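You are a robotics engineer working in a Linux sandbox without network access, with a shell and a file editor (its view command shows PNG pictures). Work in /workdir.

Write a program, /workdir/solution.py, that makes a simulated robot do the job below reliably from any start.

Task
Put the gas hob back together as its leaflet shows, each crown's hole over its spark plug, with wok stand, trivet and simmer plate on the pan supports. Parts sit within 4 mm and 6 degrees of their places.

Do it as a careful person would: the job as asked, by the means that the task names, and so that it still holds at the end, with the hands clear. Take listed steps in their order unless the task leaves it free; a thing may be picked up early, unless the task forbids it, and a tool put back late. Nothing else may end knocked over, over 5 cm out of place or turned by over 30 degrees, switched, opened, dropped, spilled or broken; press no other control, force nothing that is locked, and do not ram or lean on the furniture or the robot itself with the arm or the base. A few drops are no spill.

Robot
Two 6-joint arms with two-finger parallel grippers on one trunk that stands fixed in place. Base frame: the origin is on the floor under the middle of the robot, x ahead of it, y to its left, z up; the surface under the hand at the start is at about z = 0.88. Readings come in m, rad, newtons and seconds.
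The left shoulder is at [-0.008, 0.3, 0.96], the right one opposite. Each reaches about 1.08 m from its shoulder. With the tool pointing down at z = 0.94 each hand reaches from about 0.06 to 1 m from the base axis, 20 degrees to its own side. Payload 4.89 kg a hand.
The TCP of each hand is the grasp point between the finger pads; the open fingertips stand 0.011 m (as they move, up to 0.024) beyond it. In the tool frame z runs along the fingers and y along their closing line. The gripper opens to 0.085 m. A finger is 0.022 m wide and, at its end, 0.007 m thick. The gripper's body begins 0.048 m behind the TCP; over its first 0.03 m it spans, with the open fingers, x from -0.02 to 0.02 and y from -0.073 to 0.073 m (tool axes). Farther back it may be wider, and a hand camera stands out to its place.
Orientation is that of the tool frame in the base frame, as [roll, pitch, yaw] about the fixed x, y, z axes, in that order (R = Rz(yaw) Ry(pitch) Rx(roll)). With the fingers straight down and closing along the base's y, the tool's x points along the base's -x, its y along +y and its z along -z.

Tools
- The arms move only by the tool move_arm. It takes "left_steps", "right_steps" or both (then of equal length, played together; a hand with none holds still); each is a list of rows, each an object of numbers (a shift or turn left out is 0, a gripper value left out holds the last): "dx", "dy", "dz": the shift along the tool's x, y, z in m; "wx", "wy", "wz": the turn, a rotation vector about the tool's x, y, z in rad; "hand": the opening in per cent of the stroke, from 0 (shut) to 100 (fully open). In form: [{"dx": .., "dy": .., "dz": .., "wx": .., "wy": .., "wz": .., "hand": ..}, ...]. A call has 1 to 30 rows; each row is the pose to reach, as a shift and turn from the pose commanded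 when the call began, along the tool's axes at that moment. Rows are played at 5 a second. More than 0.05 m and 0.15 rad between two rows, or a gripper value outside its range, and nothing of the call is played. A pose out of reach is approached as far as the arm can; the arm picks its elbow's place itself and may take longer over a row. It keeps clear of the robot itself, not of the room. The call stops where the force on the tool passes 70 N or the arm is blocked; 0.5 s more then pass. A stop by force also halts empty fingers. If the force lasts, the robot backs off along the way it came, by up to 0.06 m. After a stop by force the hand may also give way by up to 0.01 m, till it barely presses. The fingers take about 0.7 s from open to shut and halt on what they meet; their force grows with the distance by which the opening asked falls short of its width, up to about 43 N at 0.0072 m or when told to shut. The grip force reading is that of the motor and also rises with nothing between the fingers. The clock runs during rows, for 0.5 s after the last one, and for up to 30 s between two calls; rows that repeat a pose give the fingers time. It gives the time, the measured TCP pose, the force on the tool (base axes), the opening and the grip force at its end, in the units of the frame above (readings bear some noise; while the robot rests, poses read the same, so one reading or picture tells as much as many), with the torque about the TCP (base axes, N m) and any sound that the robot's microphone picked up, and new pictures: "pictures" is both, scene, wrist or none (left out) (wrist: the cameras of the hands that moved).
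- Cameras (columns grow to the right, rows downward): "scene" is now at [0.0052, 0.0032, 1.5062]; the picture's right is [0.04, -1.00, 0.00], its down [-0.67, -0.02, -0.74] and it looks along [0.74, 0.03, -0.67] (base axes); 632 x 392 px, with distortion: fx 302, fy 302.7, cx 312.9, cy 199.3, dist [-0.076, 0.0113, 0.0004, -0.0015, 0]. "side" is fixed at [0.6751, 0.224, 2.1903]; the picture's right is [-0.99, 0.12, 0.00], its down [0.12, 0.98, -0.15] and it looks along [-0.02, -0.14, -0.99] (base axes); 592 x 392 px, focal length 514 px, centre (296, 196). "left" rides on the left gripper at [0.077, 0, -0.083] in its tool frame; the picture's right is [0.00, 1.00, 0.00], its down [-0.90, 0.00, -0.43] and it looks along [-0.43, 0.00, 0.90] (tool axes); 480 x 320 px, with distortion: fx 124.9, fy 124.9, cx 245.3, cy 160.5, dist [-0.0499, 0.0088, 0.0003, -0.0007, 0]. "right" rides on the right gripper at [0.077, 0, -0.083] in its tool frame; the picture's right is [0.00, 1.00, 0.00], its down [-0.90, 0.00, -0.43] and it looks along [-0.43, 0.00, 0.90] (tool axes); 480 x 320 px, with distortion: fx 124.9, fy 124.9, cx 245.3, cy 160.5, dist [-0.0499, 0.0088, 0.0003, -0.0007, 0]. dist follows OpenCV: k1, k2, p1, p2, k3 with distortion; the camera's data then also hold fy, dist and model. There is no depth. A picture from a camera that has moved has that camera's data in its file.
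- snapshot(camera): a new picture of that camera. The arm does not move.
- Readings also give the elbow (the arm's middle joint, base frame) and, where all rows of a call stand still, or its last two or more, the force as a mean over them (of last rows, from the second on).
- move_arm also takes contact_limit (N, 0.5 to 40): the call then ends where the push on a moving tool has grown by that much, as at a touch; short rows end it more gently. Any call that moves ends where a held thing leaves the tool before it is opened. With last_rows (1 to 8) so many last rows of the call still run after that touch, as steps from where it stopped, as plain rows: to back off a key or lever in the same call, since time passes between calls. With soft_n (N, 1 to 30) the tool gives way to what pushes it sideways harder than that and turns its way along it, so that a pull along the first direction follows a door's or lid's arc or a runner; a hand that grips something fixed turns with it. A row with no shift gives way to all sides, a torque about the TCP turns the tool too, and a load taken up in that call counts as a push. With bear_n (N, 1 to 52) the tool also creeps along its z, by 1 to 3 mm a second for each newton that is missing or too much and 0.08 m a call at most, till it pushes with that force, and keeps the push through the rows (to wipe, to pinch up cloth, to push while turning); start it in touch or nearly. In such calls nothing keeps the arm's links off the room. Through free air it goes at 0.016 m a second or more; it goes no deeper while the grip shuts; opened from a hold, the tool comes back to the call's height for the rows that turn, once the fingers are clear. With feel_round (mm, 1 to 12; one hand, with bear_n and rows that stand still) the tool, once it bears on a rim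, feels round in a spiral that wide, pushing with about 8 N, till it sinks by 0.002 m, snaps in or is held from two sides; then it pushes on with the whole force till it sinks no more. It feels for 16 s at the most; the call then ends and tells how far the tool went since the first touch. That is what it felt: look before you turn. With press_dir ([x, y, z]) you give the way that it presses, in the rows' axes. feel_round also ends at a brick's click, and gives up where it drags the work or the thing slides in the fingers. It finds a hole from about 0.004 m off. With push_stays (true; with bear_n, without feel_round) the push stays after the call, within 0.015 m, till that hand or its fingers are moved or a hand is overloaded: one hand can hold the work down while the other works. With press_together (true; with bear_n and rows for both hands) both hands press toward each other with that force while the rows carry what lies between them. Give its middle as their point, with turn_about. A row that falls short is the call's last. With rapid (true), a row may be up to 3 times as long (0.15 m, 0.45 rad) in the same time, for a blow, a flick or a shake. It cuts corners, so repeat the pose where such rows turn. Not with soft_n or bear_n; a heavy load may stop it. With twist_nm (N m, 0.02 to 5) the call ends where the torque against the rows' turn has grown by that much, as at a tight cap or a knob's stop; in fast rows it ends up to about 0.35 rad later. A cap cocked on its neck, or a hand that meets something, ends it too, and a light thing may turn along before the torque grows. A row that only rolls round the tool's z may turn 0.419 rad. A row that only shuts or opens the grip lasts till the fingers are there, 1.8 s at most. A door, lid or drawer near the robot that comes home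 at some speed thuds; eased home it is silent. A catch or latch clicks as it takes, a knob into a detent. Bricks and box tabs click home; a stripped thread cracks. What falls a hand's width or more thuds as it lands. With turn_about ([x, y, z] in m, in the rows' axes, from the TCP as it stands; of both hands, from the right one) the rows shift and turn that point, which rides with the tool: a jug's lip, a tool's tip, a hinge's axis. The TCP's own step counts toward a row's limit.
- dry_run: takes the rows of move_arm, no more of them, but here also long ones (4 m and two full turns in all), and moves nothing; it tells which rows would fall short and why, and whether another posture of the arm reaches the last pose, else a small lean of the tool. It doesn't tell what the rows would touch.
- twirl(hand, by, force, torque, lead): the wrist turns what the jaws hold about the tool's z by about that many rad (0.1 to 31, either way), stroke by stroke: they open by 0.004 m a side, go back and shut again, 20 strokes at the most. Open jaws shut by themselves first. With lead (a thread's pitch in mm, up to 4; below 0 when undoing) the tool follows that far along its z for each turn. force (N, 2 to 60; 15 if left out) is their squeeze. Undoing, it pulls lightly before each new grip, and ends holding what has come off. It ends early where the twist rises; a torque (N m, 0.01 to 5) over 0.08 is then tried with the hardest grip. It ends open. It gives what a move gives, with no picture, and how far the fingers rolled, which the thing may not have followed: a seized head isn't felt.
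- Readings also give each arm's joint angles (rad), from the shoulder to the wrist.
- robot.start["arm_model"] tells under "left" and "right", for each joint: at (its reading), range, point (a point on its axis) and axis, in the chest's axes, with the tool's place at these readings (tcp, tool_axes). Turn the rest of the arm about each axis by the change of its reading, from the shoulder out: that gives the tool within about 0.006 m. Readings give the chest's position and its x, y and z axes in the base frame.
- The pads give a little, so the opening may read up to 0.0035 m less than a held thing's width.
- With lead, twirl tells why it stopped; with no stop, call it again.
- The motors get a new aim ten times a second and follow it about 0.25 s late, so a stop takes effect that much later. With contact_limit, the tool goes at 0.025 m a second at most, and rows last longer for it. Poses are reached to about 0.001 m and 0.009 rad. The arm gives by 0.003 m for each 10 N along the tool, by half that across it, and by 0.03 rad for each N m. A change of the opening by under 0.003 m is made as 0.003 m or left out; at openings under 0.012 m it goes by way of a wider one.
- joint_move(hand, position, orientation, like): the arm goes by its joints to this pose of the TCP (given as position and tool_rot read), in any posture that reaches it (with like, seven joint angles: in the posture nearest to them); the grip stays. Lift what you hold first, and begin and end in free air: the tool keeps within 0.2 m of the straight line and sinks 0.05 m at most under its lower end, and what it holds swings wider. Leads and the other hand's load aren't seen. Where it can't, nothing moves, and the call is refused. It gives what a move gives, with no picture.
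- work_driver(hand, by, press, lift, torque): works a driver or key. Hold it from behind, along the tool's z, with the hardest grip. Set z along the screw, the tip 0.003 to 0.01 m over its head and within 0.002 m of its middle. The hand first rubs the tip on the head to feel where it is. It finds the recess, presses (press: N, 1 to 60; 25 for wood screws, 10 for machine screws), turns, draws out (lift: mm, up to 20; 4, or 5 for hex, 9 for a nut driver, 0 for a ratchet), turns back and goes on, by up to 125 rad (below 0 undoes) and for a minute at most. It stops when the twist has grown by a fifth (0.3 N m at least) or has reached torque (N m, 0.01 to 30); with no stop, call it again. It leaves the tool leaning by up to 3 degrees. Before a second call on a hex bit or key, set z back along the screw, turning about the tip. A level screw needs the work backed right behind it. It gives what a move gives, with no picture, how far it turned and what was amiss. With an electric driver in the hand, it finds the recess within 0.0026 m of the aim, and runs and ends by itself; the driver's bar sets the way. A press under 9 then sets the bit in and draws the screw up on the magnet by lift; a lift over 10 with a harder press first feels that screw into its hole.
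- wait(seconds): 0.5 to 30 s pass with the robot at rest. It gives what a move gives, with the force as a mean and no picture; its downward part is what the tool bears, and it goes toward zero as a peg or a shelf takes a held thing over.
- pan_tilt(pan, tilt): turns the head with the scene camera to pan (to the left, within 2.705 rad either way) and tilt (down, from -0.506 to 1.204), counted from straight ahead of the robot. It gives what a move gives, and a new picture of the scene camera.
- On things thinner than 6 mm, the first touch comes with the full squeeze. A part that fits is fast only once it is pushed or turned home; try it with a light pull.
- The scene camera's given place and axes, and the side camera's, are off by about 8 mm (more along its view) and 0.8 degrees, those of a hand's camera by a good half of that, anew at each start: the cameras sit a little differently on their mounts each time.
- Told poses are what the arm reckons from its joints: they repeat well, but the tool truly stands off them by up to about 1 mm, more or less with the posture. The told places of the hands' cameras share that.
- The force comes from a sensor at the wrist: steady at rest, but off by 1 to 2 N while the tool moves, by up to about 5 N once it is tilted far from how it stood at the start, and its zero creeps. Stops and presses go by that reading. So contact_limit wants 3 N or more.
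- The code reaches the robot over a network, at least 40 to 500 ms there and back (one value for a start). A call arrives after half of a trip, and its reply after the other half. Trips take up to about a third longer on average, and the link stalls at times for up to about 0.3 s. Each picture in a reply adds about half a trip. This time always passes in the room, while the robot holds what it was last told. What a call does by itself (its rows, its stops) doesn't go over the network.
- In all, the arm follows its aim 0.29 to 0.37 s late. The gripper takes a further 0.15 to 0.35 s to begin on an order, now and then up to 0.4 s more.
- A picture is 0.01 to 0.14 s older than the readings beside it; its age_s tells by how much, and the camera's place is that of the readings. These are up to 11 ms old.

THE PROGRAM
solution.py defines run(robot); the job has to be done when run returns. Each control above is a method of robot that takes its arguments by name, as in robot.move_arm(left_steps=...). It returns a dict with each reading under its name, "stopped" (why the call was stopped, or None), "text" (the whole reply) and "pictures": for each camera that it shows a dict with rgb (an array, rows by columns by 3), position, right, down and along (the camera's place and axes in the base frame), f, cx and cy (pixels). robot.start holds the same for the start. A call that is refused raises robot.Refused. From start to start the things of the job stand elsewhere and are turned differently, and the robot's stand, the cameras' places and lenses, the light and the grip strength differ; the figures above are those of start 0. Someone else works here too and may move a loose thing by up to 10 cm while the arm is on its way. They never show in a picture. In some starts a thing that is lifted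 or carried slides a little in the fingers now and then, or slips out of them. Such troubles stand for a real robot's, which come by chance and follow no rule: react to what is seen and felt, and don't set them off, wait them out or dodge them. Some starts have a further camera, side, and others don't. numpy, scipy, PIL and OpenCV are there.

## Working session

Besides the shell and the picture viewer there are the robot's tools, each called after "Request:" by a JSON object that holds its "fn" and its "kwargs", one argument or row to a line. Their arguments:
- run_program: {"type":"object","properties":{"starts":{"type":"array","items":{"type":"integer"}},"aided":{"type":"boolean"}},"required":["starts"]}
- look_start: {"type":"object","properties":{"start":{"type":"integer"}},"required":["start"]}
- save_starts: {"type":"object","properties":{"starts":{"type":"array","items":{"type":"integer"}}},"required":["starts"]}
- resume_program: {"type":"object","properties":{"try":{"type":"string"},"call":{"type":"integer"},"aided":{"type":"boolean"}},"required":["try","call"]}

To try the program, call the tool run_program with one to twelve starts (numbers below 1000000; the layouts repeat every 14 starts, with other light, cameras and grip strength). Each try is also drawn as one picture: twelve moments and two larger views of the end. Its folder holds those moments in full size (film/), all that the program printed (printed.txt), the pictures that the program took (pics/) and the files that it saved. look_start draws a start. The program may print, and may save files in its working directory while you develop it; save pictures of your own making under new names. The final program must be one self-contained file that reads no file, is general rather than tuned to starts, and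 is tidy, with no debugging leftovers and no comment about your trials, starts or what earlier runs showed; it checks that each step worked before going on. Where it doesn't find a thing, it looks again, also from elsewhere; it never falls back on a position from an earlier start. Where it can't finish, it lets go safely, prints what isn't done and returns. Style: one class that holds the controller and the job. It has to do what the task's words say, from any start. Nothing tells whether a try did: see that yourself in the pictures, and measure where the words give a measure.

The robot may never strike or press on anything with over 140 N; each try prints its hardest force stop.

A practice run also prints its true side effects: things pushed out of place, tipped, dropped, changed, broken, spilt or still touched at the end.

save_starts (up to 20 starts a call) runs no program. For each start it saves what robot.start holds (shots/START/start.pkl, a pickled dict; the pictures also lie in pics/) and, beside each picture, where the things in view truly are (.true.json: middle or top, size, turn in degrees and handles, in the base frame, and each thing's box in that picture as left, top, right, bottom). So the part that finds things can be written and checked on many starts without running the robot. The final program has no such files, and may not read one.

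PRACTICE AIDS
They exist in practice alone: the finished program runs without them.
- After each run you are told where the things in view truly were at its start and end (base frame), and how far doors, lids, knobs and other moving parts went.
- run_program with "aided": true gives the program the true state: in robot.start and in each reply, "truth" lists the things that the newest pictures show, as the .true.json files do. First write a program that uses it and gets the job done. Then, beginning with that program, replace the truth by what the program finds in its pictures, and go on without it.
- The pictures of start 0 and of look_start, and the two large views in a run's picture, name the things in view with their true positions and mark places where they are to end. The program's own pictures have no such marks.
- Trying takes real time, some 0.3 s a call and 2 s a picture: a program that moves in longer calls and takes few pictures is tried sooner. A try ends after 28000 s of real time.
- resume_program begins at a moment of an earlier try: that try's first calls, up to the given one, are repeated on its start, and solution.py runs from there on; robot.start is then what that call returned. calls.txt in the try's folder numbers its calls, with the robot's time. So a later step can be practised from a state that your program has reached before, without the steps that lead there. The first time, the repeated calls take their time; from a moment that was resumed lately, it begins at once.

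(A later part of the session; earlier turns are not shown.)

```bash
cd /workdir && cat src/b_motion.py src/c_camera.py
```

```text
class HobJob:
    """The controller and the job. A step that fails raises RuntimeError and is tried again."""

    def __init__(self, robot):
        self.robot = robot
        self.reply = robot.start
        self.troubles = (RuntimeError, robot.Refused)
        chest, axes = np.array(self.reply['chest position']), np.array(self.reply['chest axes']).T
        self.arms = {}
        for hand in HANDS:
            model, used = robot.start['arm_model'][hand], [0, 1, 3, 4, 5, 6]
            self.arms[hand] = Record(
                home=np.array(model['at'])[used], limits=np.array(model['range'])[used],
                points=np.array(model['point'])[used] @ axes.T + chest,
                axes=np.array(model['axis'])[used] @ axes.T,
                tcp=axes @ model['tcp'] + chest, tool=axes @ np.array(model['tool_axes']).T,
                origin=COUNTER * UP, yaw=0., mount=np.zeros(6), calibrated=False, parked=False,
                aim=None, behind=None, beyond=[])
        self.table = self.grid(MAP_LOW, MAP_HIGH, MAP_PITCH, 0)
        self.worktop = (abs(self.table[..., 0] + .06) < .38) & (abs(self.table[..., 1] - .53) < .22)
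        self.heights = np.zeros(self.worktop.shape)
        self.parts = {name: Record(name=name, place=None, angle=0., tilt=np.eye(3), done=False, astray=False,
                                   shaken=False, stops=0, failures=0, tried=[], sightings=[],
                                   **SHAPES[name], **DUTIES[name])
                      for name in SHAPES}
        self.supports = [Record(name=name, place=None, angle=0., done=False, failures=0, **SUPPORTS[name])
                         for name in SUPPORTS]
        self.hand, self.held, self.way = 'right', None, None
        self.surveyed = []

    # ------------------------------------------------------------------ kinematics

    def to_base(self, hand, p, R):
        arm = self.arms[hand]
        return arm.origin + spin(arm.yaw) @ p, spin(arm.yaw) @ R

    def to_hob(self, hand, p, R):
        arm = self.arms[hand]
        return (np.asarray(p) - arm.origin) @ spin(arm.yaw), spin(-arm.yaw) @ R

    def base_pose(self, hand):
        return (np.array(self.reply[hand + '_position'], float),
                Rotation.from_euler('xyz', self.reply[hand + '_tool_rot']).as_matrix())

    def pose(self, hand):
        return self.to_hob(hand, *self.base_pose(hand))

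    def width(self, hand):
        return self.reply[hand + '_grip_width']

    def wrench(self, hand):
        """The force and the torque on the tool."""
        return np.array([self.reply[hand + '_ft_force'], self.reply[hand + '_ft_torque']]) @ spin(self.arms[hand].yaw)

    def joints(self, hand):
        return np.array(self.reply[hand + '_joint angles'])[[0, 1, 3, 4, 5, 6]]

    def chain(self, hand, q):
        """The tool's pose and the joints' points and axes at these angles, in the base frame."""
        arm = self.arms[hand]
        t, R, points, axes = np.zeros(3), np.eye(3), [], []
        for point, axis, turn in zip(arm.points, arm.axes, q - arm.home):
            points.append(R @ point + t)
            axes.append(R @ axis)
            step = rot(axis * turn)
            t, R = t + R @ (point - step @ point), R @ step
        return R @ arm.tcp + t, R @ arm.tool, np.array(points), np.array(axes)

    def solve(self, hand, p, R, margin=0.):
        """Joint angles for a pose in the arm's usual posture, or None if it is out of reach."""
        arm = self.arms[hand]
        p, R = self.to_base(hand, p, R)
        q = arm.home.copy()
        low, high = arm.limits.T.copy()
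        low[[2, 4]], high[0] = (.15 + margin, .15), 1.13 - margin / 2
        misses = [np.inf] * 4
        for _ in range(40):
            t, tool, points, axes = self.chain(hand, q)
            error = np.r_[p - t, .3 * np.cross(tool[:, 2], R[:, 2])]
            misses.append(np.linalg.norm(error))
            if misses[-1] > .9 * misses[-5]:
                break
            if misses[-1] < 5e-4:
                roll = np.arctan2(np.cross(tool[:, 0], R[:, 0]) @ axes[5], tool[:, 0] @ R[:, 0])
                q[5] = wrap(q[5] + roll)
                cramped = (apart(points[5], points[0]) < .23
                           or q[0] > 0 and np.linalg.norm(points[2] - NECK) < .273 + margin / 20)
                return None if cramped or abs(q[5]) > high[5] - .03 - margin / 2 else q
            swing = axes[:5] - np.outer(axes[:5] @ tool[:, 2], tool[:, 2])
            J = np.hstack([np.cross(axes[:5], t - points[:5]), .3 * swing])
            step = np.linalg.solve(J @ J.T + 1e-4 * np.eye(5), J @ error)
            q[:5] = np.clip(q[:5] + step / max(1, abs(step).max() / .5), low[:5], high[:5])
        return None

    # ------------------------------------------------------------------ motion

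    def play(self, hand, poses, width=None, pressing=False, **options):
        """Runs the tool through the poses and tells why it stopped early, if it did.

        Rows count from the measured pose, or while pressing from the pose last aimed at.
        """
        arm = self.arms[hand]
        arm.parked = False
        p0, R0 = arm.aim if pressing else self.pose(hand)
        rows = []
        for p, R in poses:
            numbers = np.r_[(p - p0) @ R0, rotvec(R0.T @ R)].tolist()
            rows.append(dict(zip(('dx', 'dy', 'dz', 'wx', 'wy', 'wz'), numbers)))
            if width is not None:
                rows[-1]['hand'] = float(np.clip(100 * width / STROKE, 0, 100))
        self.reply = self.robot.move_arm(**{hand + '_steps': rows}, **options)
        arm.aim = self.pose(hand) if self.reply['stopped'] else poses[-1]
        row = np.argmin([np.linalg.norm(p - arm.aim[0]) for p, _ in poses])
        arm.behind = poses[max(row - 2, 0) if self.reply['stopped'] else row // 2]
        return self.reply['stopped']

    def swing(self, hand, p, R0, R):
        """The tool's axes as a function of the share of a turn, the way round that the wrist allows."""
        if np.allclose(R0, R, atol=.03):
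            return Slerp([0, 1], Rotation.from_matrix([R0, R]))
        q0, q1 = self.joints(hand), self.solve(hand, p, R)
        if q1 is None:
            raise RuntimeError(f'a pose is out of reach of the {hand} arm')
        if abs(q1 - q0).max() < 1:
            return Slerp([0, 1], Rotation.from_matrix([R0, R]))
        shares = np.linspace(0, 1, 13)
        turns = [self.to_hob(hand, *self.chain(hand, q0 + s * (q1 - q0))[:2])[1] for s in shares[1:-1]]
        return Slerp(shares, Rotation.from_matrix([R0, *turns, R]))

    def follow(self, hand, points, turns, width=None, step=.04, turn=.13, pressing=False, **options):
        """Follows a finely sampled path and tells whether a touch that was asked for ended it."""
        effort = np.maximum(np.linalg.norm(np.diff(points, axis=0), axis=1) / step,
                            (turns[:-1].inv() * turns[1:]).magnitude() / turn)
        clock = np.r_[0, np.cumsum(effort + 1e-9)]
        ticks = np.linspace(0, clock[-1], int(clock[-1]) + 2)[1:]
        poses = list(zip(interp1d(clock, points, axis=0)(ticks), Slerp(clock, turns)(ticks).as_matrix()))
        poses += [poses[-1]] * (2 if 'pictures' in options else 1)
        count = 1 + (len(poses) - 1) // (9 if self.held and self.held.hold.wedge else 30)
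        for k, piece in enumerate(np.array_split(np.arange(len(poses)), count)):
            settings = {key: options[key] for key in options if key != 'pictures' or k == count - 1}
            stopped = self.play(hand, [poses[i] for i in piece], width, pressing or k > 0, **settings)
            if self.held and not self.holds(hand, self.held):
                raise RuntimeError(f'the {self.held.name} is not in the fingers')
            if stopped and 'contact_limit' in options and 'changed by' in stopped:
                return True
            if stopped:
                raise RuntimeError(stopped)
        if not pressing and np.linalg.norm(self.pose(hand)[0] - points[-1]) > .015:
            self.arms[hand].beyond.append(poses[-1])
            raise RuntimeError(f'the {hand} arm fell short')
        return False

    def move(self, hand, p, R=None, width=None, pressing=False, **options):
        """Moves in a straight line."""
        p0, R0 = self.arms[hand].aim if pressing else self.pose(hand)
        shares = np.linspace(0, 1, 25)
        turns = self.swing(hand, p, R0, R0 if R is None else R)(shares)
        return self.follow(hand, p0 + np.outer(shares, p - p0), turns, width, pressing=pressing, **options)

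    def touch(self, hand, p, limit=4, step=.002):
        """Moves slowly toward p and tells whether something was met on the way."""
        return self.move(hand, p, step=step, contact_limit=limit)

    def descend(self, hand, p, step=.004):
        """Goes down to p with care; what stops the fingers on the way is entered in the height map."""
        if all(self.touch(hand, p, step=step) and self.pose(hand)[0][2] > p[2] + .002 for _ in range(2)):
            self.note_obstacle(hand)

    def rise(self, hand, z, step=.04):
        p, R = self.pose(hand)
        if p[2] < z:
            self.move(hand, at(p, z), R, step=step)

    def grip(self, hand, width):
        """Drives the fingers to an opening and gives the opening that they reach."""
        self.play(hand, [self.arms[hand].aim] * 4, width, pressing=True)
        return self.width(hand)

    # ------------------------------------------------------------------ cameras

    def view(self, name):
        """The named camera's picture in the last reply, with what is needed to measure in it."""
        picture = self.reply['pictures'][name]
        rgb = np.asarray(picture['rgb'], np.float32)
        view = Record(
            rgb=rgb, gray=rgb.mean(2), tone=(rgb / (.9 * np.percentile(rgb, 90, axis=(0, 1)))).min(2).astype(np.float32),
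            hand=name if name in HANDS else None,
            focal=np.array([picture['f'], picture.get('fy', picture['f'])]),
            centre=np.array([picture['cx'], picture['cy']]) - .5,
            lens=np.array(picture.get('dist', np.zeros(5)), float), free=np.ones(rgb.shape[:2], np.float32))
        view.dim = np.sqrt(cv2.GaussianBlur(view.gray, (0, 0), .6) / 255)
        if view.hand:
            view.pose = self.base_pose(name)
            view.free = self.past_the_hand(view, self.width(name))
        else:
            axes = np.column_stack([picture[key] for key in ('right', 'down', 'along')])
            view.pose = np.array(picture['position'], float), Rotation.from_matrix(axes).as_matrix()
        return view

    def past_the_hand(self, view, width):
        """1 for the pixels of a hand camera that do not show the hand itself, else 0."""
        rows, columns = view.gray.shape
        pixels = np.dstack(np.meshgrid(np.arange(1.5, columns, 4), np.arange(1.5, rows, 4)))
        flat = cv2.undistortPoints(((pixels - view.centre) / view.focal).reshape(-1, 1, 2), np.eye(3), view.lens)
        rays = np.c_[flat[:, 0], np.ones(len(flat))] @ CAMERA_AXES.T
        rays[:, 1] = abs(rays[:, 1]) + 1e-9
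        free = np.ones(len(rays), bool)
        for low, high in hand_boxes(width):
            a, b = (low - .004 - CAMERA_AT) / rays, (high + .004 - CAMERA_AT) / rays
            enter, leave = np.minimum(a, b).max(1), np.maximum(a, b).min(1)
            free &= (enter > leave) | (leave < 0)
        free = cv2.resize(free.reshape(pixels.shape[:2]).astype(np.float32), (columns, rows))
        return (free > .99).astype(np.float32)

    def look(self, hand, p, R, width=None):
        self.move(hand, p, R, width, pictures='wrist')
        return self.view(hand)

    def camera(self, view):
        """Where the camera of a view was, and its axes."""
        p, R = self.to_hob(view.hand or 'right', *view.pose)
        if view.hand:
            mount = self.arms[view.hand].mount
            p, R = p + R @ (CAMERA_AT + mount[:3]), R @ CAMERA_AXES @ rot(mount[3:])
        return p, R

    def project(self, view, points):
        p, R = self.camera(view)
        seen = (points - p) @ R
        depth = np.maximum(seen[..., 2], 1e-3)
        x, y = seen[..., 0] / depth, seen[..., 1] / depth
        r, (k1, k2, p1, p2, k3) = x * x + y * y, view.lens
        gain = 1 + r * (k1 + r * (k2 + r * k3))
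        pixels = np.stack([x * gain + 2 * p1 * x * y + p2 * (r + 2 * x * x),
                           y * gain + 2 * p2 * x * y + p1 * (r + 2 * y * y)], -1) * view.focal + view.centre
        pixels[r > 6] = -99
        return pixels

    def sample(self, view, points, image=None):
        """What a view shows at a table of points; NaN where it does not show them."""
        pixels = self.project(view, points).astype(np.float32)
        values = cv2.remap(view.gray if image is None else image, pixels, None, cv2.INTER_LINEAR)
        values[cv2.remap(view.free, pixels, None, cv2.INTER_LINEAR) < .99] = np.nan
        return values

    @staticmethod
    def grid(low, high, pitch, z):
        x, y = np.meshgrid(*(np.arange(a, b + pitch / 2, pitch) for a, b in zip(low, high)), indexing='ij')
        return np.dstack([x, y, np.full_like(x, z)])

    @staticmethod
    def blend(layers, share=.5):
        """The quantile over the layers of those that hold a value at a place."""
        ranked = np.sort(layers, axis=0)
        count = np.isfinite(ranked).sum(0)
        rank = np.round(share * np.maximum(count - 1, 0)).astype(int)
        return np.take_along_axis(ranked, rank[None], 0)[0]

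    def edges(self, view, points, outward, reach):
        """The strongest dark-to-light edge within reach (pixels) of each point of an outline.

        Gives its pixel, the outward direction in the picture, and whether there is one.
        """
        pixels = self.project(view, points)
        along = self.project(view, points + 1e-3 * np.cross(UP, outward)) - pixels
        across = along[:, ::-1] * [-1, 1] / (np.linalg.norm(along, axis=1)[:, None] + 1e-9)
        across *= np.sign((across * (self.project(view, points + 1e-3 * outward) - pixels)).sum(1))[:, None]
        shifts = np.arange(-reach - 2, reach + 2.1, .25)
        line = (pixels[:, None] + across[:, None] * shifts[:, None]).transpose(2, 0, 1)[::-1]
        slope = 4 * gaussian_filter1d(map_coordinates(view.gray, line, order=1), 2.5, order=1)
        peak, row = slope[:, 8:-8].argmax(1) + 8, np.arange(len(points))
        a, b, c = slope[row, peak - 1], slope[row, peak], slope[row, peak + 1]
        found = (b >= np.maximum(a, c)) & (b > 10) & (map_coordinates(view.free, line, order=1).min(1) > .99)
        shift = shifts[peak] + .125 * (a - c) / np.minimum(a - 2 * b + c, -1e-6)
        return pixels + across * shift[:, None], across, found

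    # ------------------------------------------------------------------ the hob's frame

    def spot_hob(self, views):
        """Sets both arms' frames roughly, from the dark rectangle of the glass."""
        for arm in self.arms.values():
            arm.origin, arm.yaw = COUNTER * UP, 0.
        table = self.grid((-1.3, -1.3), (1.3, 1.3), .01, GLASS[2])
        light = self.blend([self.sample(v, table) / np.percentile(v.gray, 85) for v in views])
        dark = np.nan_to_num(np.clip((.35 - light) / .15, -1, 1))
        stamp, best = self.grid((-.42, -.42), (.42, .42), .01, 0), (-np.inf,)
        for yaw in np.arange(-90, 90, 1.5) * DEG:
            outside = (abs(stamp @ spin(yaw)) - GLASS)[..., :2].max(2)
            inner, border = outside < 0, abs(outside - .02) < .02
            rim = abs(outside + .02) < .02
            kernel = (inner / inner.sum() + rim / rim.sum()) / 2 - border / border.sum()
            score = cv2.filter2D(dark.astype(np.float32), -1, kernel)
            best = max(best, (score.max(), yaw, tuple(table.reshape(-1, 3)[score.argmax()])))
        score, yaw, middle = best
        if toward(yaw) @ middle < 0:
            yaw += np.pi
        for arm in self.arms.values():
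            arm.origin, arm.yaw = at(middle, COUNTER), yaw
        return score > 1

    def find_hob(self):
        views = [self.view(name) for name in ('scene', *HANDS)]
        for pan in (-.5, 0, -1, .5, None):
            if self.spot_hob(views):
                return
            if pan is not None:
                self.reply = self.robot.pan_tilt(pan=pan, tilt=.7)
                views.append(self.view('scene'))
        raise RuntimeError('the hob is not in sight')

    def fit_glass(self, hand, views):
        """Fits the camera's mount and the arm's frame to the glass's edges; gives the misfit."""
        arm = self.arms[hand]
        run = np.linspace(-.96, .96, 50)[:, None]
        outward = np.repeat(toward(np.arange(4) * np.pi / 2), 50, 0)
        outline = (outward + np.tile(run, (4, 1)) * np.cross(UP, outward)) * GLASS

        def settle(x):
            arm.mount, arm.origin, arm.yaw = x[:6], at(x[6:8], arm.origin[2]), x[8]

        def silhouette(view):
            behind = ((outline - self.camera(view)[0]) * outward).sum(1) > 0
            return outline + np.outer(behind, GLASS[2] * UP)

        def misfit(x):
            settle(x)
            parts = [((self.project(view, points) - pixels) * across).sum(1) - x[9]
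                     for view, points, pixels, across in marks]
            return np.concatenate(parts + [x[:6] * 30])

        x = np.r_[arm.mount, arm.origin[:2], arm.yaw, 0]
        for reach in (16, 8, 3, 2):
            marks = []
            for view in views:
                points = silhouette(view)
                pixels, across, found = self.edges(view, points, outward, reach)
                marks.append((view, points[found], pixels[found], across[found]))
            fit = least_squares(misfit, x, loss='cauchy', f_scale=reach / 6, x_scale='jac')
            x = fit.x
            settle(x)
        return np.median(abs(fit.fun)) if len(fit.fun) > 40 * len(views) else np.inf

    def calibrate(self, hand):
        """Feels the height of the glass and looks at its front left corner from all sides."""
        arm = self.arms[hand]
        corner = GLASS * [-1, 1, 0]
        spot = corner + [.04, -.04, 0]
        self.move(hand, at(spot, .2), down(0), STROKE)
        self.move(hand, at(spot, .045), down(0), 0)
        if not self.touch(hand, at(spot, .015)):
            raise RuntimeError('the glass is not where it was seen')
        arm.origin = arm.origin + UP * (self.pose(hand)[0][2] - tip_length(0) - GLASS[2])
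        self.rise(hand, .1)
        views = []
        for x, y, z, heading, lean in CALIBRATION:
            R = down(heading * DEG, lean * DEG)
            p = corner + [x, y, z] - R @ CAMERA_AT
            if self.solve(hand, p, R, .1) is not None:
                views.append(self.look(hand, p, R, STROKE))
        if self.fit_glass(hand, views) > .4:
            raise RuntimeError('the edges of the glass are not clear')
        arm.calibrated = True
        return views
```

```bash
cd /workdir && cat src/d_room.py src/e_find.py
```

```text
    # ------------------------------------------------------------------ obstacles and routes

    def bare(self, view):
        """1 for the pixels that look like the empty counter: light, pale and smooth."""
        counter = np.nanpercentile(self.sample(view, self.table[::4, ::4], view.rgb)[self.worktop[::4, ::4]], 65, axis=0)
        tone = cv2.GaussianBlur(view.rgb / counter.astype(np.float32), (0, 0), 1)
        light = tone.mean(2)
        plain = (light > .55) & (np.ptp(tone, axis=2) < .15 * light) & (np.hypot(*np.gradient(light)) < .04)
        return cv2.erode(plain.astype(np.float32), np.ones((3, 3)))

    def footprint(self, part, margin=0.):
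        area = apart(self.table, part.place) < part.radius + margin
        if part.handle:
            area |= apart(self.table, part.place + part.handle * toward(part.angle)) < .028 + margin
        return area

    def outlined(self, views, unknown):
        """Where low things lie, even as pale as the counter: inside the outlines on which the views agree."""
        slopes = self.blend([np.gradient(np.log(self.sample(v, self.table + .015 * UP) + 5)) for v in views])
        outline = (np.nan_to_num(np.hypot(*slopes)) > .03) & unknown
        area = np.zeros(outline.shape, np.uint8)
        for contour in cv2.findContours(outline.astype(np.uint8), cv2.RETR_EXTERNAL, cv2.CHAIN_APPROX_SIMPLE)[0]:
            cv2.fillConvexPoly(area, cv2.convexHull(contour), 1)
        return cv2.morphologyEx(area * unknown, cv2.MORPH_OPEN, np.ones((6, 6))) > 0

    def map_obstacles(self, views):
        """Carves a height map: space is free where the counter or a known part is seen through it."""
        x, y = self.table[..., 0], self.table[..., 1]
        aisle = (x < -.44) & (y < .76) | (x < -.22) & (y < .36) | (x < GLASS[0] + .012) & (y < GLASS[1] + .012)
        known = aisle.copy()
        for part in self.parts.values():
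            if part.place is not None:
                known |= self.footprint(part, .012 + part.height / 2)
        floors = [(known | (self.sample(v, self.table, self.bare(v)) > .5)).astype(np.float32) for v in views]
        levels = np.r_[np.arange(0, .05, .005), np.arange(.05, .161, .01)]
        self.heights = np.zeros_like(x)
        for z, above in zip(levels, np.r_[levels[1:], TALL]):
            through = 0
            for view, floor in zip(views, floors):
                eye = self.camera(view)[0]
                gain, (row, column) = eye[2] / max(eye[2] - z, .02), (eye[:2] - MAP_LOW) / MAP_PITCH
                warp = np.array([[gain, 0, column * (1 - gain)], [0, gain, row * (1 - gain)]])
                through = through + cv2.warpAffine(floor, warp, floor.shape[::-1], flags=cv2.WARP_INVERSE_MAP)
            self.heights[(through < 1.5) & (self.heights >= z - .011)] = above
        disc = cv2.getStructuringElement(cv2.MORPH_ELLIPSE, (9, 9))
        bulk = cv2.morphologyEx(self.heights, cv2.MORPH_OPEN, disc)
        tall = cv2.dilate(bulk, disc)
        self.heights = np.where(tall > .11, tall, np.minimum(self.heights, np.clip(bulk, .03, .06)))
        self.heights[self.outlined(views, self.worktop & ~known & (self.heights < .03))] = .03
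        self.heights[aisle] = 0
        self.heights[(x > np.where(y > GLASS[1], WALL - HANGING, WALL)) | (y < -GLASS[1] - .04) & (x > -GLASS[0])] = TALL

    def relief(self, *without):
        """The height map with the hob, the supports and the other parts on it; the bare counter lies at -1."""
        heights = np.where(self.heights > 0, self.heights, -1)
        areas = [((abs(self.table) < GLASS).all(2), GLASS[2])]
        areas += [(apart(self.table, at(middle, 0)) < radius, top) for middle, radius, top in FIXTURES]
        areas += [(self.footprint(part), part.place[2] + part.height)
                  for part in self.parts.values() if part.place is not None and part.name not in without]
        for support in self.supports:
            if support.place is not None:
                x, y, _ = (self.table - support.place).transpose(2, 0, 1)
                edge = np.maximum(abs(x) - FRAME[0], abs(y) - FRAME[1])
                frame = (edge < .005) & ((edge > -.005) | (abs(x - CROSSBAR) < .005))
                areas.append((frame, .019) if support.done and not self.held else (edge < .02, .051))
                for cross in support.crosses:
                    off = abs(self.table[..., :2] - cross)
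                    areas.append(((edge < .005) & (off.min(2) < .004) & (off.max(2) > .03), .051))
        for area, top in areas:
            heights[area] = np.maximum(heights[area], top)
        return heights

    def note_obstacle(self, hand):
        """Enters in the height map that something stands under the fingertips, and ends the step."""
        (p, R), width = self.pose(hand), self.width(hand)
        for side in (1, -1):
            tip = p + R @ [0, side * (width / 2 + .004), tip_length(width)]
            near = apart(self.table, tip) < .005
            self.heights[near] = np.maximum(self.heights[near], tip[2])
        raise RuntimeError('something is in the way of the fingers')

    @staticmethod
    def cloud(width, count):
        """Points of the hand in tool axes, blurred the more the farther they are from the fingertips."""
        random = np.random.default_rng(0)
        camera = [(.03, 0, -.11), (.1, .025, -.065)]
        clouds = []
        for (low, high), blur in zip([*hand_boxes(width), camera], (.002, .005, .01, .01, .01)):
            points = random.uniform(low, high, (count, 3)) + random.normal(0, blur, (count, 3)) * [1, 1, 0]
            points[:, 2] = high[2] - (high[2] - points[:, 2]) ** 2 / (high[2] - low[2])
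            clouds += [points, points * [-1 if high[0] == -low[0] else 1, -1, 1]]
        return np.vstack(clouds)

    @staticmethod
    def depth(heights, points):
        """How far the points lie under the height map."""
        cell = np.clip(np.round((points[..., :2] - MAP_LOW) / MAP_PITCH).astype(int), 0, np.array(heights.shape) - 1)
        return heights[cell[..., 0], cell[..., 1]] - points[..., 2]

    def crowding(self, heights, points):
        """The share of the points that lie under the height map."""
        return np.clip(self.depth(heights, points) / .002, 0, 1).mean()

    def lane(self, part, start, end):
        """The way for a part that leads over the fewest things and keeps over the counter, in case it falls."""
        heights, table = self.relief(part.name)[::3, ::3], self.table[::3, ::3]
        x, y = table[..., 0], table[..., 1]
        void = (x < -.17) & (y < .03) | (x < -GLASS[0] - .02) & (y < GLASS[1] + .06) | (x < -.44)
        flat, toll = (heights > 0) & (y > GLASS[1]), 1
        for things, margin, price in ((flat, .005, 3), (heights > .014, .02, 6), (heights > .05, .06, 20), (void, .01, 30)):
            room = distance_transform_edt(~things) * 3 * MAP_PITCH - part.radius
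            toll = toll + price * np.clip((margin - room) / (part.radius + margin), 0, 1)
        steps = [(i, j) for i, j in product(range(-2, 3), repeat=2) if np.gcd(i, j) == 1]
        offsets = [i * toll.shape[1] + j for i, j in steps]
        toll[:, [0, 1, -2, -1]] = 1e3
        graph = diags(toll.ravel()) @ diags(np.hypot(*np.transpose(steps)), offsets, (toll.size,) * 2)
        table = table.reshape(-1, 3)
        cell, last = (apart(table, p).argmin() for p in (start, end))
        onward, points = dijkstra(graph, indices=last, return_predecessors=True)[1], [start]
        while cell != last:
            cell = onward[cell]
            points.append(at(table[cell], start[2]))
        points = np.array(points + [end])
        run = np.r_[0, np.cumsum(apart(points[1:], points[:-1]) + 1e-9)]
        points = interp1d(run, points, axis=0)(np.linspace(0, run[-1], 61))
        return np.vstack([start, gaussian_filter1d(points, 2, axis=0, mode='nearest')[1:-1], end])

    def routes(self, hand, p, R, width, load, low):
        """Ways to a pose as (points, turns), the best first: over what is low, by a margin, and round what is not."""
        (p0, R0), shares = self.pose(hand), np.linspace(0, 1, 61)
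        swing, margin, slope = self.swing(hand, p, R0, R), .025, .6
        heights, cloud = self.relief(), np.vstack([self.cloud(self.width(hand), 15), self.cloud(width, 15)])
        vias = [(p0 + p) / 2, *self.grid((-.3, -.05), (.1, .55), .15, 0).reshape(-1, 3)]
        ways = [(interp1d([0, .5, 1], [p0, via, p], axis=0)(shares), np.zeros(3), .5) for via in vias]
        floors = [np.linspace(p0[2], p[2], 61), max(p0[2], p[2]), np.maximum(p0[2] - shares / 2, p[2] - shares[::-1] / 2)]
        if load is not None:
            heights, cloud, middle = self.relief(self.held.name), np.vstack([cloud, load]), load.mean(0)
            ways.append((self.lane(self.held, p0 + R0 @ middle, p + R @ middle), middle, 0))
            floors, margin, slope = floors[2:], .01, .4
        elif low == TALL:
            floors = floors[:2]
        ground = maximum_filter(np.clip(heights, 0, low) * (heights < TALL), 2 * int(margin / MAP_PITCH) + 1) + margin
        routes = []
        for early, late in ((0, 1), (0, .5), (.5, 1), (.3, .7)):
            turns = swing(np.clip((shares - early) / (late - early), 0, 1))
            turned = cloud @ turns.as_matrix().transpose(0, 2, 1)
            for (way, offset, extra), floor in product(ways, floors):
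                points = (way - turns.apply(offset)) * [1, 1, 0]
                lowest = self.depth(ground, points[:, None] + turned).max(1)
                points[:, 2] = np.maximum((lowest - slope * apart(points[:, None], points)).max(1), floor)
                cost = np.linalg.norm(np.diff([p0, *points, p], axis=0), axis=1).sum() - .01 * (late - early) + extra
                routes.append((cost + 300 * self.crowding(heights, points[:, None] + turned), points, turns))
        return [route[1:] for route in sorted(routes, key=lambda route: route[0])]

    def passable(self, hand, points, turns):
        """Whether the arm reaches all of a path without its wrist running into the stop."""
        roll = self.joints(hand)[5]
        for point, R in zip(points[5::5], turns[5::5].as_matrix()):
            q = self.solve(hand, point, R)
            if q is None or abs(q[5] - roll) > np.pi:
                return False
            roll = q[5]
        return True

    def travel(self, hand, p, R, width=None, load=None, **options):
        """Goes to a pose by the best way.

        load: points of the part that it holds, in the tool's axes. It is carried low and slowly, as it may fall.
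        """
        opening = self.width(hand) if width is None else width
        routes = (route for low in (TALL, .06) for route in self.routes(hand, p, R, opening, load, low))
        points, turns = next((route for route in routes if self.passable(hand, *route)), (None, None))
        if points is None:
            raise RuntimeError(f'no way leads the {hand} arm there')
        step = .04 if load is None else .015
        if points[0, 2] > self.pose(hand)[0][2] + .012:
            self.rise(hand, points[0, 2], step)
        points, turns = np.vstack([self.pose(hand)[0], points, p]), turns[np.r_[0, :61, 60]]
        if points[-2, 2] > p[2] + .012:
            self.follow(hand, points[:-1], turns[:-1], width, step)
            points, turns = points[-2:], turns[-2:]
        self.follow(hand, points, turns, width, step, **options)

    def park(self, hand):
        if not self.arms[hand].parked:
            self.travel(hand, *self.to_hob(hand, PARK[hand], down(0)))
            self.arms[hand].parked = True

    def reach(self, hand, p, R):
        """Joint angles for a pose that the arm can take with ease, coming from above; else None."""
        if any(apart(p, spot) < .02 and np.trace(R.T @ axes) > 2.8 for spot, axes in self.arms[hand].beyond):
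            return None
        q = self.solve(hand, p, R, .1)
        return q if q is not None and (p[2] > .12 or self.solve(hand, at(p, .12), R, .1) is not None) else None

    def freest(self, hand, poses, width, without=()):
        """The cost and the index of the reachable pose that keeps the hand clearest of things."""
        heights, cloud = self.relief(*without), self.cloud(width, 300)
        roll, best = self.joints(hand)[5], (np.inf, None)
        costs = [self.crowding(heights, p + cloud @ R.T) for p, R in poses]
        for k in np.argsort(costs):
            q = self.reach(hand, *poses[k]) if costs[k] < best[0] else None
            if q is not None:
                best = min(best, (costs[k] + 2e-4 * abs(q[5] - roll), k))
        return best

    def hover(self, hand, poses, width, without=(), above=.02):
        """Goes to a point above the freest of the poses, and gives that pose."""
        k = self.freest(hand, poses, width, without)[1]
        if k is None:
            raise RuntimeError(f'a pose is out of reach of the {hand} arm')
        p, R = poses[k]
        self.travel(hand, p + above * UP, R, width)
        return p, R

    def look_down(self, hand, eye, leans=(0, 15), headings=np.arange(-180, 180, 15)):
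        """Takes a picture with the hand's camera at the eye; None if the arm cannot get it there."""
        for lean in leans:
            poses = [(eye - R @ CAMERA_AT, R) for R in (down(a * DEG, lean * DEG) for a in headings)]
            cost, k = self.freest(hand, poses, STROKE)
            if cost < .003:
                self.travel(hand, *poses[k], STROKE, pictures='wrist')
                return self.view(hand)
        return None

    def use(self, hand):
        """Gets the other arm out of the way, and this one calibrated."""
        for other in HANDS:
            if other != hand:
                self.park(other)
        self.hand = hand
        if not self.arms[hand].calibrated:
            self.travel(hand, np.array([-.25, .3, .25]), down(0))
            self.surveyed += self.calibrate(hand)


    # ------------------------------------------------------------------ finding the parts

    @staticmethod
    def grain(layers):
        """The run of the edges in some layers, as complex numbers of twice their angle."""
        field = []
        for layer in layers:
            gx, gy = np.gradient(cv2.GaussianBlur(layer, (5, 5), .7))
            steepest = np.maximum(cv2.dilate(np.nan_to_num(np.hypot(gx, gy)), np.ones((5, 5))), .02)
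            slope = (gx + 1j * gy) / steepest
            field.append((slope * abs(slope)) ** 2)
        return np.nansum(field, 0) / np.maximum(np.isfinite(field).sum(0), 1)

    @staticmethod
    def off_tone(model, tone, pitch):
        """For each place in a table of tones, how far those round it are from the part's."""
        reach = int(model.radius / pitch) + 7
        radii, off = 1e3 * pitch * np.hypot(*np.mgrid[-reach:reach + 1, -reach:reach + 1]), np.zeros(tone.shape)
        for inner, outer, darkest, lightest in model.tones:
            band = 1. * (abs(radii - (inner + outer) / 2) <= (outer - inner) / 2)
            mean = (fftconvolve(np.nan_to_num(tone), band, 'same')
                    / np.maximum(fftconvolve(np.isfinite(tone), band, 'same'), .5))
            off += abs(mean - np.clip(mean, darkest, lightest))
        return off

    def spot(self, part, views, low, high):
        """The best few places for the part in a region, going by its outline and tones."""
        pitch, (z, *radii) = .002, part.outline
        table = self.grid(np.subtract(low, part.radius), np.add(high, part.radius), pitch, z)
        layers = np.array([self.sample(view, table, view.tone) for view in views])
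        stamp = self.grid((-.08, -.08), (.08, .08), pitch, 0) @ [1, 1j, 0]
        ring = sum(np.exp(-.5 * ((abs(stamp) - r) / .001) ** 2) for r in radii)
        score = fftconvolve(self.grain(layers), ring / ring.sum() * np.exp(-2j * np.angle(stamp)), 'same').real
        score -= 2 * self.off_tone(part, self.blend(layers), pitch)
        for other in self.parts.values():
            if other is not part and other.place is not None and other.place[2] < GLASS[2]:
                score[apart(table, other.place) < other.radius + part.radius - .012] = -1
        places = []
        for _ in range(5):
            place = table.reshape(-1, 3)[score.argmax()]
            places.append((score.max(), grounded(place)))
            score[apart(table, place) < max(.012, part.radius / 2)] = -1
        return places

    def contrast(self, views, points, signs, image='tone'):
        """How well edges show in the views. A row of points holds their insides, then their outsides."""
        inside, outside = np.split(np.array([self.sample(v, points, vars(v)[image]) for v in views]), 2, axis=2)
        rise = (outside - inside) / np.sqrt(abs(outside - inside) + .03)
        seen = np.maximum(np.isfinite(rise).sum((0, 2)), .6 * rise[:, 0].size)
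        return np.nansum(np.where(signs == 0, abs(rise), rise * signs), (0, 2)) / seen

    def match(self, part, views, places, angles, chosen=slice(None)):
        """How well the part's edges show in the views, for each of its trial poses."""
        pairs = part.pairs[:, chosen].reshape(-1, 3)
        turned = np.exp(1j * angles)[:, None] * (pairs @ [1, 1j, 0])
        points = np.dstack([turned.real, turned.imag, np.broadcast_to(pairs[:, 2], turned.shape)])
        return self.contrast(views, points + places[:, None], part.signs[chosen])

    def fit(self, part, views, place):
        """The match, place and turn of the part, from a guess within some 6 mm."""
        for span, pitch in ((.0075, .0015), (.0015, .0005)):
            places = self.grid(place[:2] - span, place[:2] + span, pitch, place[2]).reshape(-1, 3)
            place = places[self.match(part, views, places, np.zeros(len(places)), ~part.marks).argmax()]
        angle = 0.
        if part.fold:
            angles = np.arange(0, 360 / part.fold, 1.5) * DEG
            angle = angles[self.match(part, views, np.tile(place, (len(angles), 1)), angles, part.marks).argmax()]
        steps = np.stack(np.meshgrid(*[[0, -1, 1]] * 3), -1).reshape(-1, 3)
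        for size in np.repeat([.0006, .0003], 4):
            places, angles = place + steps * [size, size, 0], angle + steps[:, 2] * size / .03
            scores = self.match(part, views, places, angles)
            place, angle = places[scores.argmax()], angles[scores.argmax()]
        return scores.max(), place, angle

    def search(self, part, views, low, high):
        """The best fit of the part in a region of the counter; a handle counts most, as it shows best."""
        fits = []
        for rough, guess in self.spot(part, views, low, high):
            score, place, angle = fit = self.fit(part, views, guess)
            handle = part.handle and self.match(part, views, place[None], np.array([angle]), part.marks)[0]
            fits.append((rough / 2 + score + 1.5 * handle, fit))
        return max(fits, key=lambda pair: pair[0])[1]

    def unlikely(self, part, model, views, tables, pitch):
        """What speaks against each place of some tables: wrong tones, nothing to rest on, earlier vain tries."""
        tones = [self.blend([self.sample(v, table + model.outline[0] * UP, v.tone) for v in views], .3) for table in tables]
        tops = maximum_filter(np.maximum(self.relief(part.name), 0), 2 * int(part.radius / MAP_PITCH))
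        return (2.5 * np.array([self.off_tone(model, tone, pitch) for tone in tones])
                + 20 * np.maximum(-self.depth(tops, tables) - .008, 0)
                + .07 * sum(apart(tables, place) < .02 for place in part.sightings))

    def spot_astray(self, part, model, views, middle):
        """The best place near a point for each of many tilts, as (match, pose), going by the outline.

        A pose is the place, the turn about x and y as the rise that it gives the rim, and the turn about z.
        """
        pitch, (z, *radii) = .002, model.outline
        margin = int(model.radius / pitch) + 6
        reach = .07 + margin * pitch
        tables = np.array([self.grid(middle[:2] - reach, middle[:2] + reach, pitch, level)
                           for level in np.arange(-.03, max(part.goal[2] + .05, .065) + .05, pitch)])
        volume = np.array([self.grain([self.sample(v, table, v.dim) for v in views]) for table in tables])
        inner = np.array([(16, len(tables) - 29), (margin, tables.shape[1] - margin), (margin, tables.shape[2] - margin)])
        places = tables[tuple(slice(*span) for span in inner)].reshape(-1, 3)
        doubt = self.unlikely(part, model, views, tables[16:-29], pitch)[:, margin:-margin, margin:-margin]
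        angles, found = np.linspace(0, 2 * np.pi, 40, endpoint=False), []
        for rise in product(np.arange(-3, 4) * .006, repeat=2):
            if np.hypot(*rise) < .0195:
                tilt, score = rot(np.r_[rise, 0] / model.radius), -doubt
                for r, angle in product(radii, angles):
                    shift = np.roll(np.round(tilt @ at(r * toward(angle), z) / pitch).astype(int), 1)
                    block = volume[tuple(slice(*span) for span in inner + shift[:, None])]
                    score = score + (block * np.exp(-2j * angle)).real / (len(radii) * len(angles))
                found.append((score.max(), np.r_[places[score.argmax()], rise, 0]))
        return sorted(found, key=lambda pair: -pair[0])

    def fit_astray(self, model, views, pose):
        """The match and the pose of a part that may lie at any height and tilt, from a close guess."""
        def scores(poses, chosen):
            turns = Rotation.from_rotvec(poses[:, 3:] * [1, 1, 0] / model.radius) * Rotation.from_euler('z', poses[:, 5:])
            points = poses[:, None, :3] + model.pairs[:, chosen].reshape(-1, 3) @ turns.as_matrix().transpose(0, 2, 1)
            return self.contrast(views, points, model.signs[chosen], 'dim')

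        steps = np.array([(*step, 0) for step in product((0, -1, 1), repeat=5)]) * [.5, .5, 1, 1, 1, 0]
        for size in (.002, .002, .001, .001, .0005):
            poses = pose + size * steps
            pose = poses[scores(poses, ~model.marks).argmax()]
        if model.fold:
            poses = pose + np.outer(np.arange(0, 360 / model.fold, 1.5) * DEG, np.eye(6)[5])
            pose = poses[scores(poses, model.marks).argmax()]
        no_handle = model.handle and max(.18 - scores(pose[None], model.marks)[0], 0)
        return scores(pose[None], slice(None))[0] - 4 * no_handle, pose

    def search_astray(self, part, views, middle):
        """The best match, place, tilt and turn of a part that has fallen near a point."""
        model = Record(**DIM_SHAPES.get(part.name, {**SHAPES[part.name], 'tones': ()}))
        fits = [(rough, *self.fit_astray(model, views, pose))
                for rough, pose in self.spot_astray(part, model, views, middle)[:5]]
        rough, score, pose = max(fits, key=lambda fit: fit[0] + fit[1])
        return rough + score, pose[:3], rot(pose[3:] * [1, 1, 0] / part.radius), pose[5]
```

```bash
cd /workdir && cat src/f_carry.py
```

```text
    def survey(self, hand, parts, shift=(0, 0, 0)):
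        """Looks over the counter from several stations and notes where the parts seem to lie."""
        views = [self.look_down(hand, at(station, .4) + shift, (-15, 0, 15), (-90, -150, 90, 0)) for station in SURVEY]
        views = [view for view in views if view is not None]
        if not views:
            raise RuntimeError(f'the {hand} camera cannot get over the counter')
        for part in parts:
            part.place, part.angle = self.search(part, views, (-.45, .3), (.28, .8))[1:]
        return views

    def look_at(self, hand, part, place):
        """A close view of the part, taken from straight above if the arm can."""
        eye = place + UP * max(.135, part.height + .03 + 1.7 * part.radius)
        for shift in ((0, 0, 0), (-.03, 0, .02), (-.07, -.02, .04), (-.1, -.04, .08)):
            view = self.look_down(hand, eye + shift)
            if view is not None:
                return view
        raise RuntimeError(f'the {hand} camera cannot get near the {part.name}')

    def measure(self, hand, part):
        """Measures a part on the counter from close by; gives the view, or None if it is not about there."""
        for _ in range(3):
            guess, view = part.place, self.look_at(hand, part, part.place)
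            fits = self.fit(part, [view], guess), self.search(part, [view], guess[:2] - .12, guess[:2] + .12)
            score, place, angle = max(fits, key=lambda fit: fit[0])
            if score < part.sure:
                break
            part.place, part.angle, part.tilt, part.astray = place, angle, np.eye(3), False
            if apart(place, guess) < .02:
                return view
        return None

    def hunt(self, hand, part, middle):
        """Looks from several sides for a part that may lie anyhow near a point; gives the best find and a view."""
        views = [self.look_at(hand, part, at(middle, max(part.goal[2], .025)))]
        eye, R = self.camera(views[0])[0], self.pose(hand)[1]
        for shift in ((0, .08, 0), (.06, 0, 0), (0, -.08, 0)):
            views.append(self.look_down(hand, eye + R @ shift, headings=[np.arctan2(-R[1, 0], -R[0, 0]) / DEG]))
        score, place, tilt, angle = self.search_astray(part, [view for view in views if view], middle)
        self.note('hunt', score, place * 1e3, rotvec(tilt) / DEG, angle / DEG, 'from', middle * 1e3)
        return Record(score=score, place=place, tilt=tilt, angle=angle, view=views[0])

    def confirm(self, hand, part, place):
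        """Measures the part if it lies on the counter near a place; else its record stays as it was."""
        last, part.place, view = part.place, at(place, 0), None
        with suppress(RuntimeError):
            view = self.measure(hand, part)
        part.place = part.place if view else last
        return view

    def locate(self, hand, part):
        """Finds the part: where it was, else near there, else anywhere on the counter, else farther round."""
        view = None if part.astray else self.measure(hand, part)
        if view:
            return view
        last, best = part.place, Record(score=.3, view=None)
        for k, shift in enumerate([0, *.1 * toward(np.arange(4) * np.pi / 2 + part.failures)]):
            with suppress(RuntimeError):
                best = max(best, self.hunt(hand, part, last + shift), key=lambda find: find.score)
            flat = best.view and best.place[2] < .004 and best.place[1] - part.radius > GLASS[1] - .002
            view = flat and self.confirm(hand, part, best.place)
            if not view and k == 0 and best.score < .4:
                self.survey(hand, [part], at(.04 * toward(2. * part.failures), -.05))
                guess, part.place = part.place, last
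                view = self.confirm(hand, part, guess)
            if view:
                return view
            if best.score > .4:
                break
        if not best.view:
            raise RuntimeError(f'the {part.name} is not to be found')
        part.place, part.angle, part.tilt, part.astray = best.place, best.angle, best.tilt, True
        part.sightings.append(best.place)
        return best.view

    # ------------------------------------------------------------------ carrying a part

    def stopovers(self, part):
        """Free spots of the counter within reach of an arm that also reaches the part's burner."""
        hands = [hand for hand in HANDS if self.reach(hand, part.goal, down(0)) is not None]
        room = distance_transform_edt(self.worktop & (self.relief(part.name) < 0)) * MAP_PITCH - part.radius
        room, table = room[::5, ::5].ravel(), self.table[::5, ::5].reshape(-1, 3)
        spots = []
        for k in np.argsort(.1 * apart(table, part.goal) - np.minimum(room, .03)):
            if room[k] > .008 and all(apart(table[k], spot) > .04 for spot in [part.place, *spots]):
                if any(self.solve(hand, table[k] + .12 * UP, down(0), .2) is not None for hand in hands):
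                    spots.append(table[k])
            if len(spots) == 3:
                break
        return spots

    def plan(self, part):
        """The cheapest way to carry the part to its place, or else to a stopover; one astray needs a stopover."""
        heights, cloud = self.relief(part.name), self.cloud(part.hold.opening, 300)
        seats = self.relief(part.name, part.covers, part.after)
        turns = np.arange(-180, 180, 30) * DEG
        if part.fold:
            turns = wrap(part.goal_angle - part.angle + np.arange(part.fold) * 2 * np.pi / part.fold)
        legs = [(1e-4 * abs(turn), part.goal, turn) for turn in turns if not part.astray]
        detour = .002 * (1 + 4 * part.stops) * (not part.astray)
        legs += [(detour + 1e-4 * (k + abs(turn)), spot, turn)
                 for k, spot in enumerate(self.stopovers(part)) for turn in np.arange(-180, 180, 60) * DEG]
        picks = []
        for cost, p, R in part.hold.poses:
            p, R = spin(part.angle) @ p, spin(part.angle) @ R
            pick = part.place + part.tilt @ p, part.tilt @ R
            cost += self.crowding(heights, pick[0] + cloud @ pick[1].T) + .02 * abs(pick[1][2, 1])
            cost += .002 * sum(np.trace(pick[1].T @ tried) > 2.5 for tried in part.tried)
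            picks.append((cost, p, R, pick))
        best = Record(cost=(.1 if part.astray else .03) + .01 * part.failures, hand=None)
        for cost, p, R, pick in sorted(picks, key=lambda pick: pick[0]):
            for hand in HANDS:
                start = cost + 3e-4 * (hand != self.hand)
                if start >= best.cost or self.reach(hand, *pick) is None:
                    continue
                for extra, goal, turn in legs:
                    put = goal + spin(turn) @ p, spin(turn) @ R
                    if start + extra < best.cost:
                        total = start + extra + self.crowding(seats, put[0] + cloud @ put[1].T)
                        if total < best.cost and self.reach(hand, *put) is not None:
                            best = Record(cost=total, hand=hand, offset=p, axes=R, goal=goal, turn=turn)
        return best

    def approach(self, part, view=None):
        """Brings the open fingers over the part, checks that it is still there, and gives the plan."""
        way = self.plan(part)
        while way.hand and (view is None or view.hand != way.hand):
            self.use(way.hand)
            view = self.locate(way.hand, part)
            way = self.plan(part)
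        if not way.hand:
            raise RuntimeError(f'no arm can get at the {part.name}')
        hover = part.place + part.tilt @ way.offset + UP * (part.height - part.hold.tip + .018)
        self.travel(way.hand, hover, part.tilt @ way.axes, part.hold.opening, pictures='wrist')
        last = self.view(way.hand)
        if not part.astray:
            score, place, _ = self.fit(part, [last], part.place)
            if score < .6 * part.sure or apart(place, part.place) > .004:
                raise RuntimeError(f'the {part.name} has been moved')
            part.place = self.fit(part, [view, last], part.place)[1]
        return way

    def wedge(self, hand, p, R, depth):
        """Shifts the open fingers till both bear alike on a part, works them down over it, and tells where."""
        for _ in range(6):
            before = self.wrench(hand)
            self.move(hand, p - depth / 2 * UP, R, step=.006, pressing=True)
            force, torque = self.wrench(hand) - before
            lever = torque @ np.cross(R[:, 1], UP) / max(force[2], 10)
            self.note('lever', force[2], lever * 1e3)
            if abs(lever) < .009:
                break
            self.move(hand, p + .006 * UP, R, pressing=True)
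            p = p + np.clip(.04 * lever, -.001, .001) * R[:, 1]
            self.move(hand, p + .006 * UP, R, pressing=True)
        self.move(hand, p - depth * UP, R, step=.004, pressing=True)
        self.play(hand, [(p - depth * UP, spin(a * DEG) @ R) for a in (4, 8, 8, 0, -8, -8, 0) * 2 + (0,)], pressing=True)
        return p

    def take(self, part, way):
        """Grips the part and lifts it a little."""
        hand, hold, p, R = way.hand, part.hold, part.place + part.tilt @ way.offset, part.tilt @ way.axes
        closing, doubt = tip_length(hold.width) - tip_length(hold.opening), .003 * part.astray
        part.tried.append(R)
        self.move(hand, p + UP * (part.height - hold.tip + .003 + doubt), R)
        if hold.wedge:
            p = self.wedge(hand, p, R, hold.wedge)
        elif hold.tip < .002 or part.astray:
            self.touch(hand, p - UP * (closing + .005 - doubt / 2), 3)
            floor = self.pose(hand)[0][2] + closing + .0005
            if floor > p[2] + .003 + doubt:
                self.note_obstacle(hand)
            self.move(hand, at(p, floor), R)
        else:
            self.descend(hand, p)
        if not hold.wedge:
            self.grip(hand, hold.squeeze)
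        sunk = p[2] - self.pose(hand)[0][2]
        self.held, way.offset = part, way.offset - sunk * UP
        self.move(hand, p + (.012 - sunk) * UP, R, step=.004, pressing=True, pictures='wrist' if hold.wedge else 'none')
        if hold.wedge and not part.astray:
            p = self.pose(hand)[0]
            score, place, angle = self.fit(part, [self.view(hand)], p - way.offset)
            self.note('in hand', score, (p - place - way.offset) * 1e3, wrap(angle - part.angle) / DEG)
            if score > part.sure and abs(wrap(angle - part.angle)) < 10 * DEG:
                way.offset, way.turn, part.angle = p - place, way.turn - wrap(angle - part.angle), angle

    def holds(self, hand, part):
        if part.hold.wedge:
            return self.width(hand) > STROKE + .001
        return abs(self.width(hand) - part.hold.width) < .003

    def rub_in(self, hand, z):
        """Rubs a part to and fro on the lip of its seat till it sinks under z; circles would turn its crown."""
        p, R = self.pose(hand)
        for k, reach in enumerate((.0015, .0025)):
            if self.pose(hand)[0][2] > z:
                star = reach * toward(np.repeat(np.arange(9) * 135 + 20 * k, 3) * DEG)
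                self.play(hand, [(p + shift - .002 * UP, R) for shift in (*star, 0, 0)], pressing=k > 0)

    def put(self, part, way, goal, turn):
        """Carries the held part, which may droop, to the goal and sets it down.

        A burner part that rests too high is worked into its seat. That would drag a support along,
        so an accessory that rests too high is left for a closer look.
        """
        hand, p, R = way.hand, goal + spin(turn) @ way.offset, spin(turn) @ way.axes
        rim = part.radius * toward(np.linspace(0, 2 * np.pi, 24, endpoint=False))
        load = np.vstack([rim, rim / 2]) - way.offset
        load[:, 2] -= .08 * apart(load, 0 * UP)
        self.travel(hand, p + .02 * UP, R, load=load @ way.axes)
        self.move(hand, p + .018 * UP, R)
        self.touch(hand, p - .008 * UP)
        high = goal is part.goal and self.pose(hand)[0][2] > p[2] + part.slack
        if high and part.name not in ACCESSORIES:
            if part.covers == 'wok crown':
                self.rub_in(hand, p[2] + part.slack)
            else:
                self.play(hand, [self.pose(hand)] * 3, bear_n=7, feel_round=4, press_dir=(-R[2]).tolist())
            high = self.pose(hand)[0][2] > p[2] + part.slack + .002
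            if high:
                raise RuntimeError(f'the {part.name} does not go down')
        self.held, part.place, part.angle, part.tilt = None, goal, part.angle + turn, np.eye(3)
        part.astray, part.shaken, part.tried, part.sightings = high, goal is part.goal and not high, [], []
        self.let_go(hand, part)

    def let_go(self, hand, part):
        """Leaves a part that has been set down; one that is wedged is rocked till it comes out."""
        (p, R), middle = self.pose(hand), part.place + part.hold.tip * UP
        self.grip(hand, part.hold.release)
        for _ in range(4):
            if part.hold.wedge and self.width(hand) > part.hold.release + .004:
                turns = [rot(R[:, 1] * a * DEG) for a in (6, 12, 12, 6, 0, -6, -12, -12, -6, 0, 0)]
                self.play(hand, [(middle + turn @ (p - middle) - .001 * UP, turn @ R) for turn in turns], pressing=True)
        self.slip_off(hand, p + .025 * UP, R)

    def slip_off(self, hand, p, R):
        """Moves slowly away from a part; the stop that comes when it leaves the fingers is expected."""
        try:
            self.move(hand, p, R, step=.004)
        except RuntimeError:
            self.move(hand, p, R, step=.004)

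    @staticmethod
    def in_place(part, place, angle):
        twist = wrap(angle - part.goal_angle, 2 * np.pi / part.fold) if part.fold else 0
        return apart(place, part.goal) < .0028 and abs(place[2] - part.goal[2]) < .0028 and abs(twist) < 4.5 * DEG

    def hidden(self, crown, view):
        """Whether neither the crown's teeth nor its spark plug show."""
        radii = np.arange(crown.radius - .0025, .01, -.001)[:, None, None]
        rings = crown.goal + crown.height * UP + radii * toward(np.arange(0, 2 * np.pi, .0005 / crown.radius))
        tones = self.sample(view, rings, view.tone)
        specks = abs(tones - gaussian_filter1d(tones, 4, mode='wrap'))
        teeth = np.percentile(gaussian_filter1d(specks[0], 14, mode='wrap'), 90)
        self.note('check', crown.name, 10 * teeth, specks[2:].max())
        return teeth < .015 and specks[2:].max() < .09

    def inspect(self, part):
        """Looks whether the part sits in its place; if not, it is astray."""
        view = self.look_at(self.hand, part, part.goal)
        if part.covers and part.covers != 'wok crown':
            part.done = self.hidden(self.parts[part.covers], view)
        else:
            model = Record(**SEATED_SHAPES.get(part.name, SHAPES[part.name]))
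            score, place, angle = self.fit(model, [view], part.goal)
            self.note('check', part.name, score, (place - part.goal)[:2] * 1e3, (angle - part.goal_angle) / DEG)
            part.done = score > model.sure and self.in_place(part, place, angle)
        part.place, part.astray, part.shaken = part.goal, not part.done, False
        if part.after:
            self.parts[part.after].shaken = self.parts[part.after].done
        if not part.done:
            raise RuntimeError(f'the {part.name} does not sit right')

    def carry(self, part, view=None):
        """Takes the part to its place, or to a stopover on the way there."""
        way = self.way = self.approach(part, view)
        self.take(part, way)
        self.put(part, way, way.goal, way.turn)
        if way.goal is not part.goal:
            part.stops = 0 if view else part.stops + 1
        elif not part.astray:
            self.inspect(part)

    def rescue(self, part):
        """Finds a part that is astray. A cap near its place is pushed home; all else goes to the counter."""
        view = self.locate(self.hand, part)
        if self.in_place(part, part.place, part.angle) and part.tilt[2, 2] > np.cos(5 * DEG):
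            part.done, part.astray = True, False
        elif part.after and np.linalg.norm(part.place - part.goal) < .014:
            self.drag(self.hand, part)
            self.inspect(part)
        elif part.name in LARGE_CAP and np.linalg.norm(part.place - part.goal) < .025:
            self.nudge(self.hand, part)
            self.inspect(part)
        elif part.astray and part.name not in LARGE_CAP:
            self.carry(part, view)
            for support in self.supports:
                support.done &= any(self.parts[name].done for name in support.bears)
        elif part.astray:
            self.push_to_edge(part)
```

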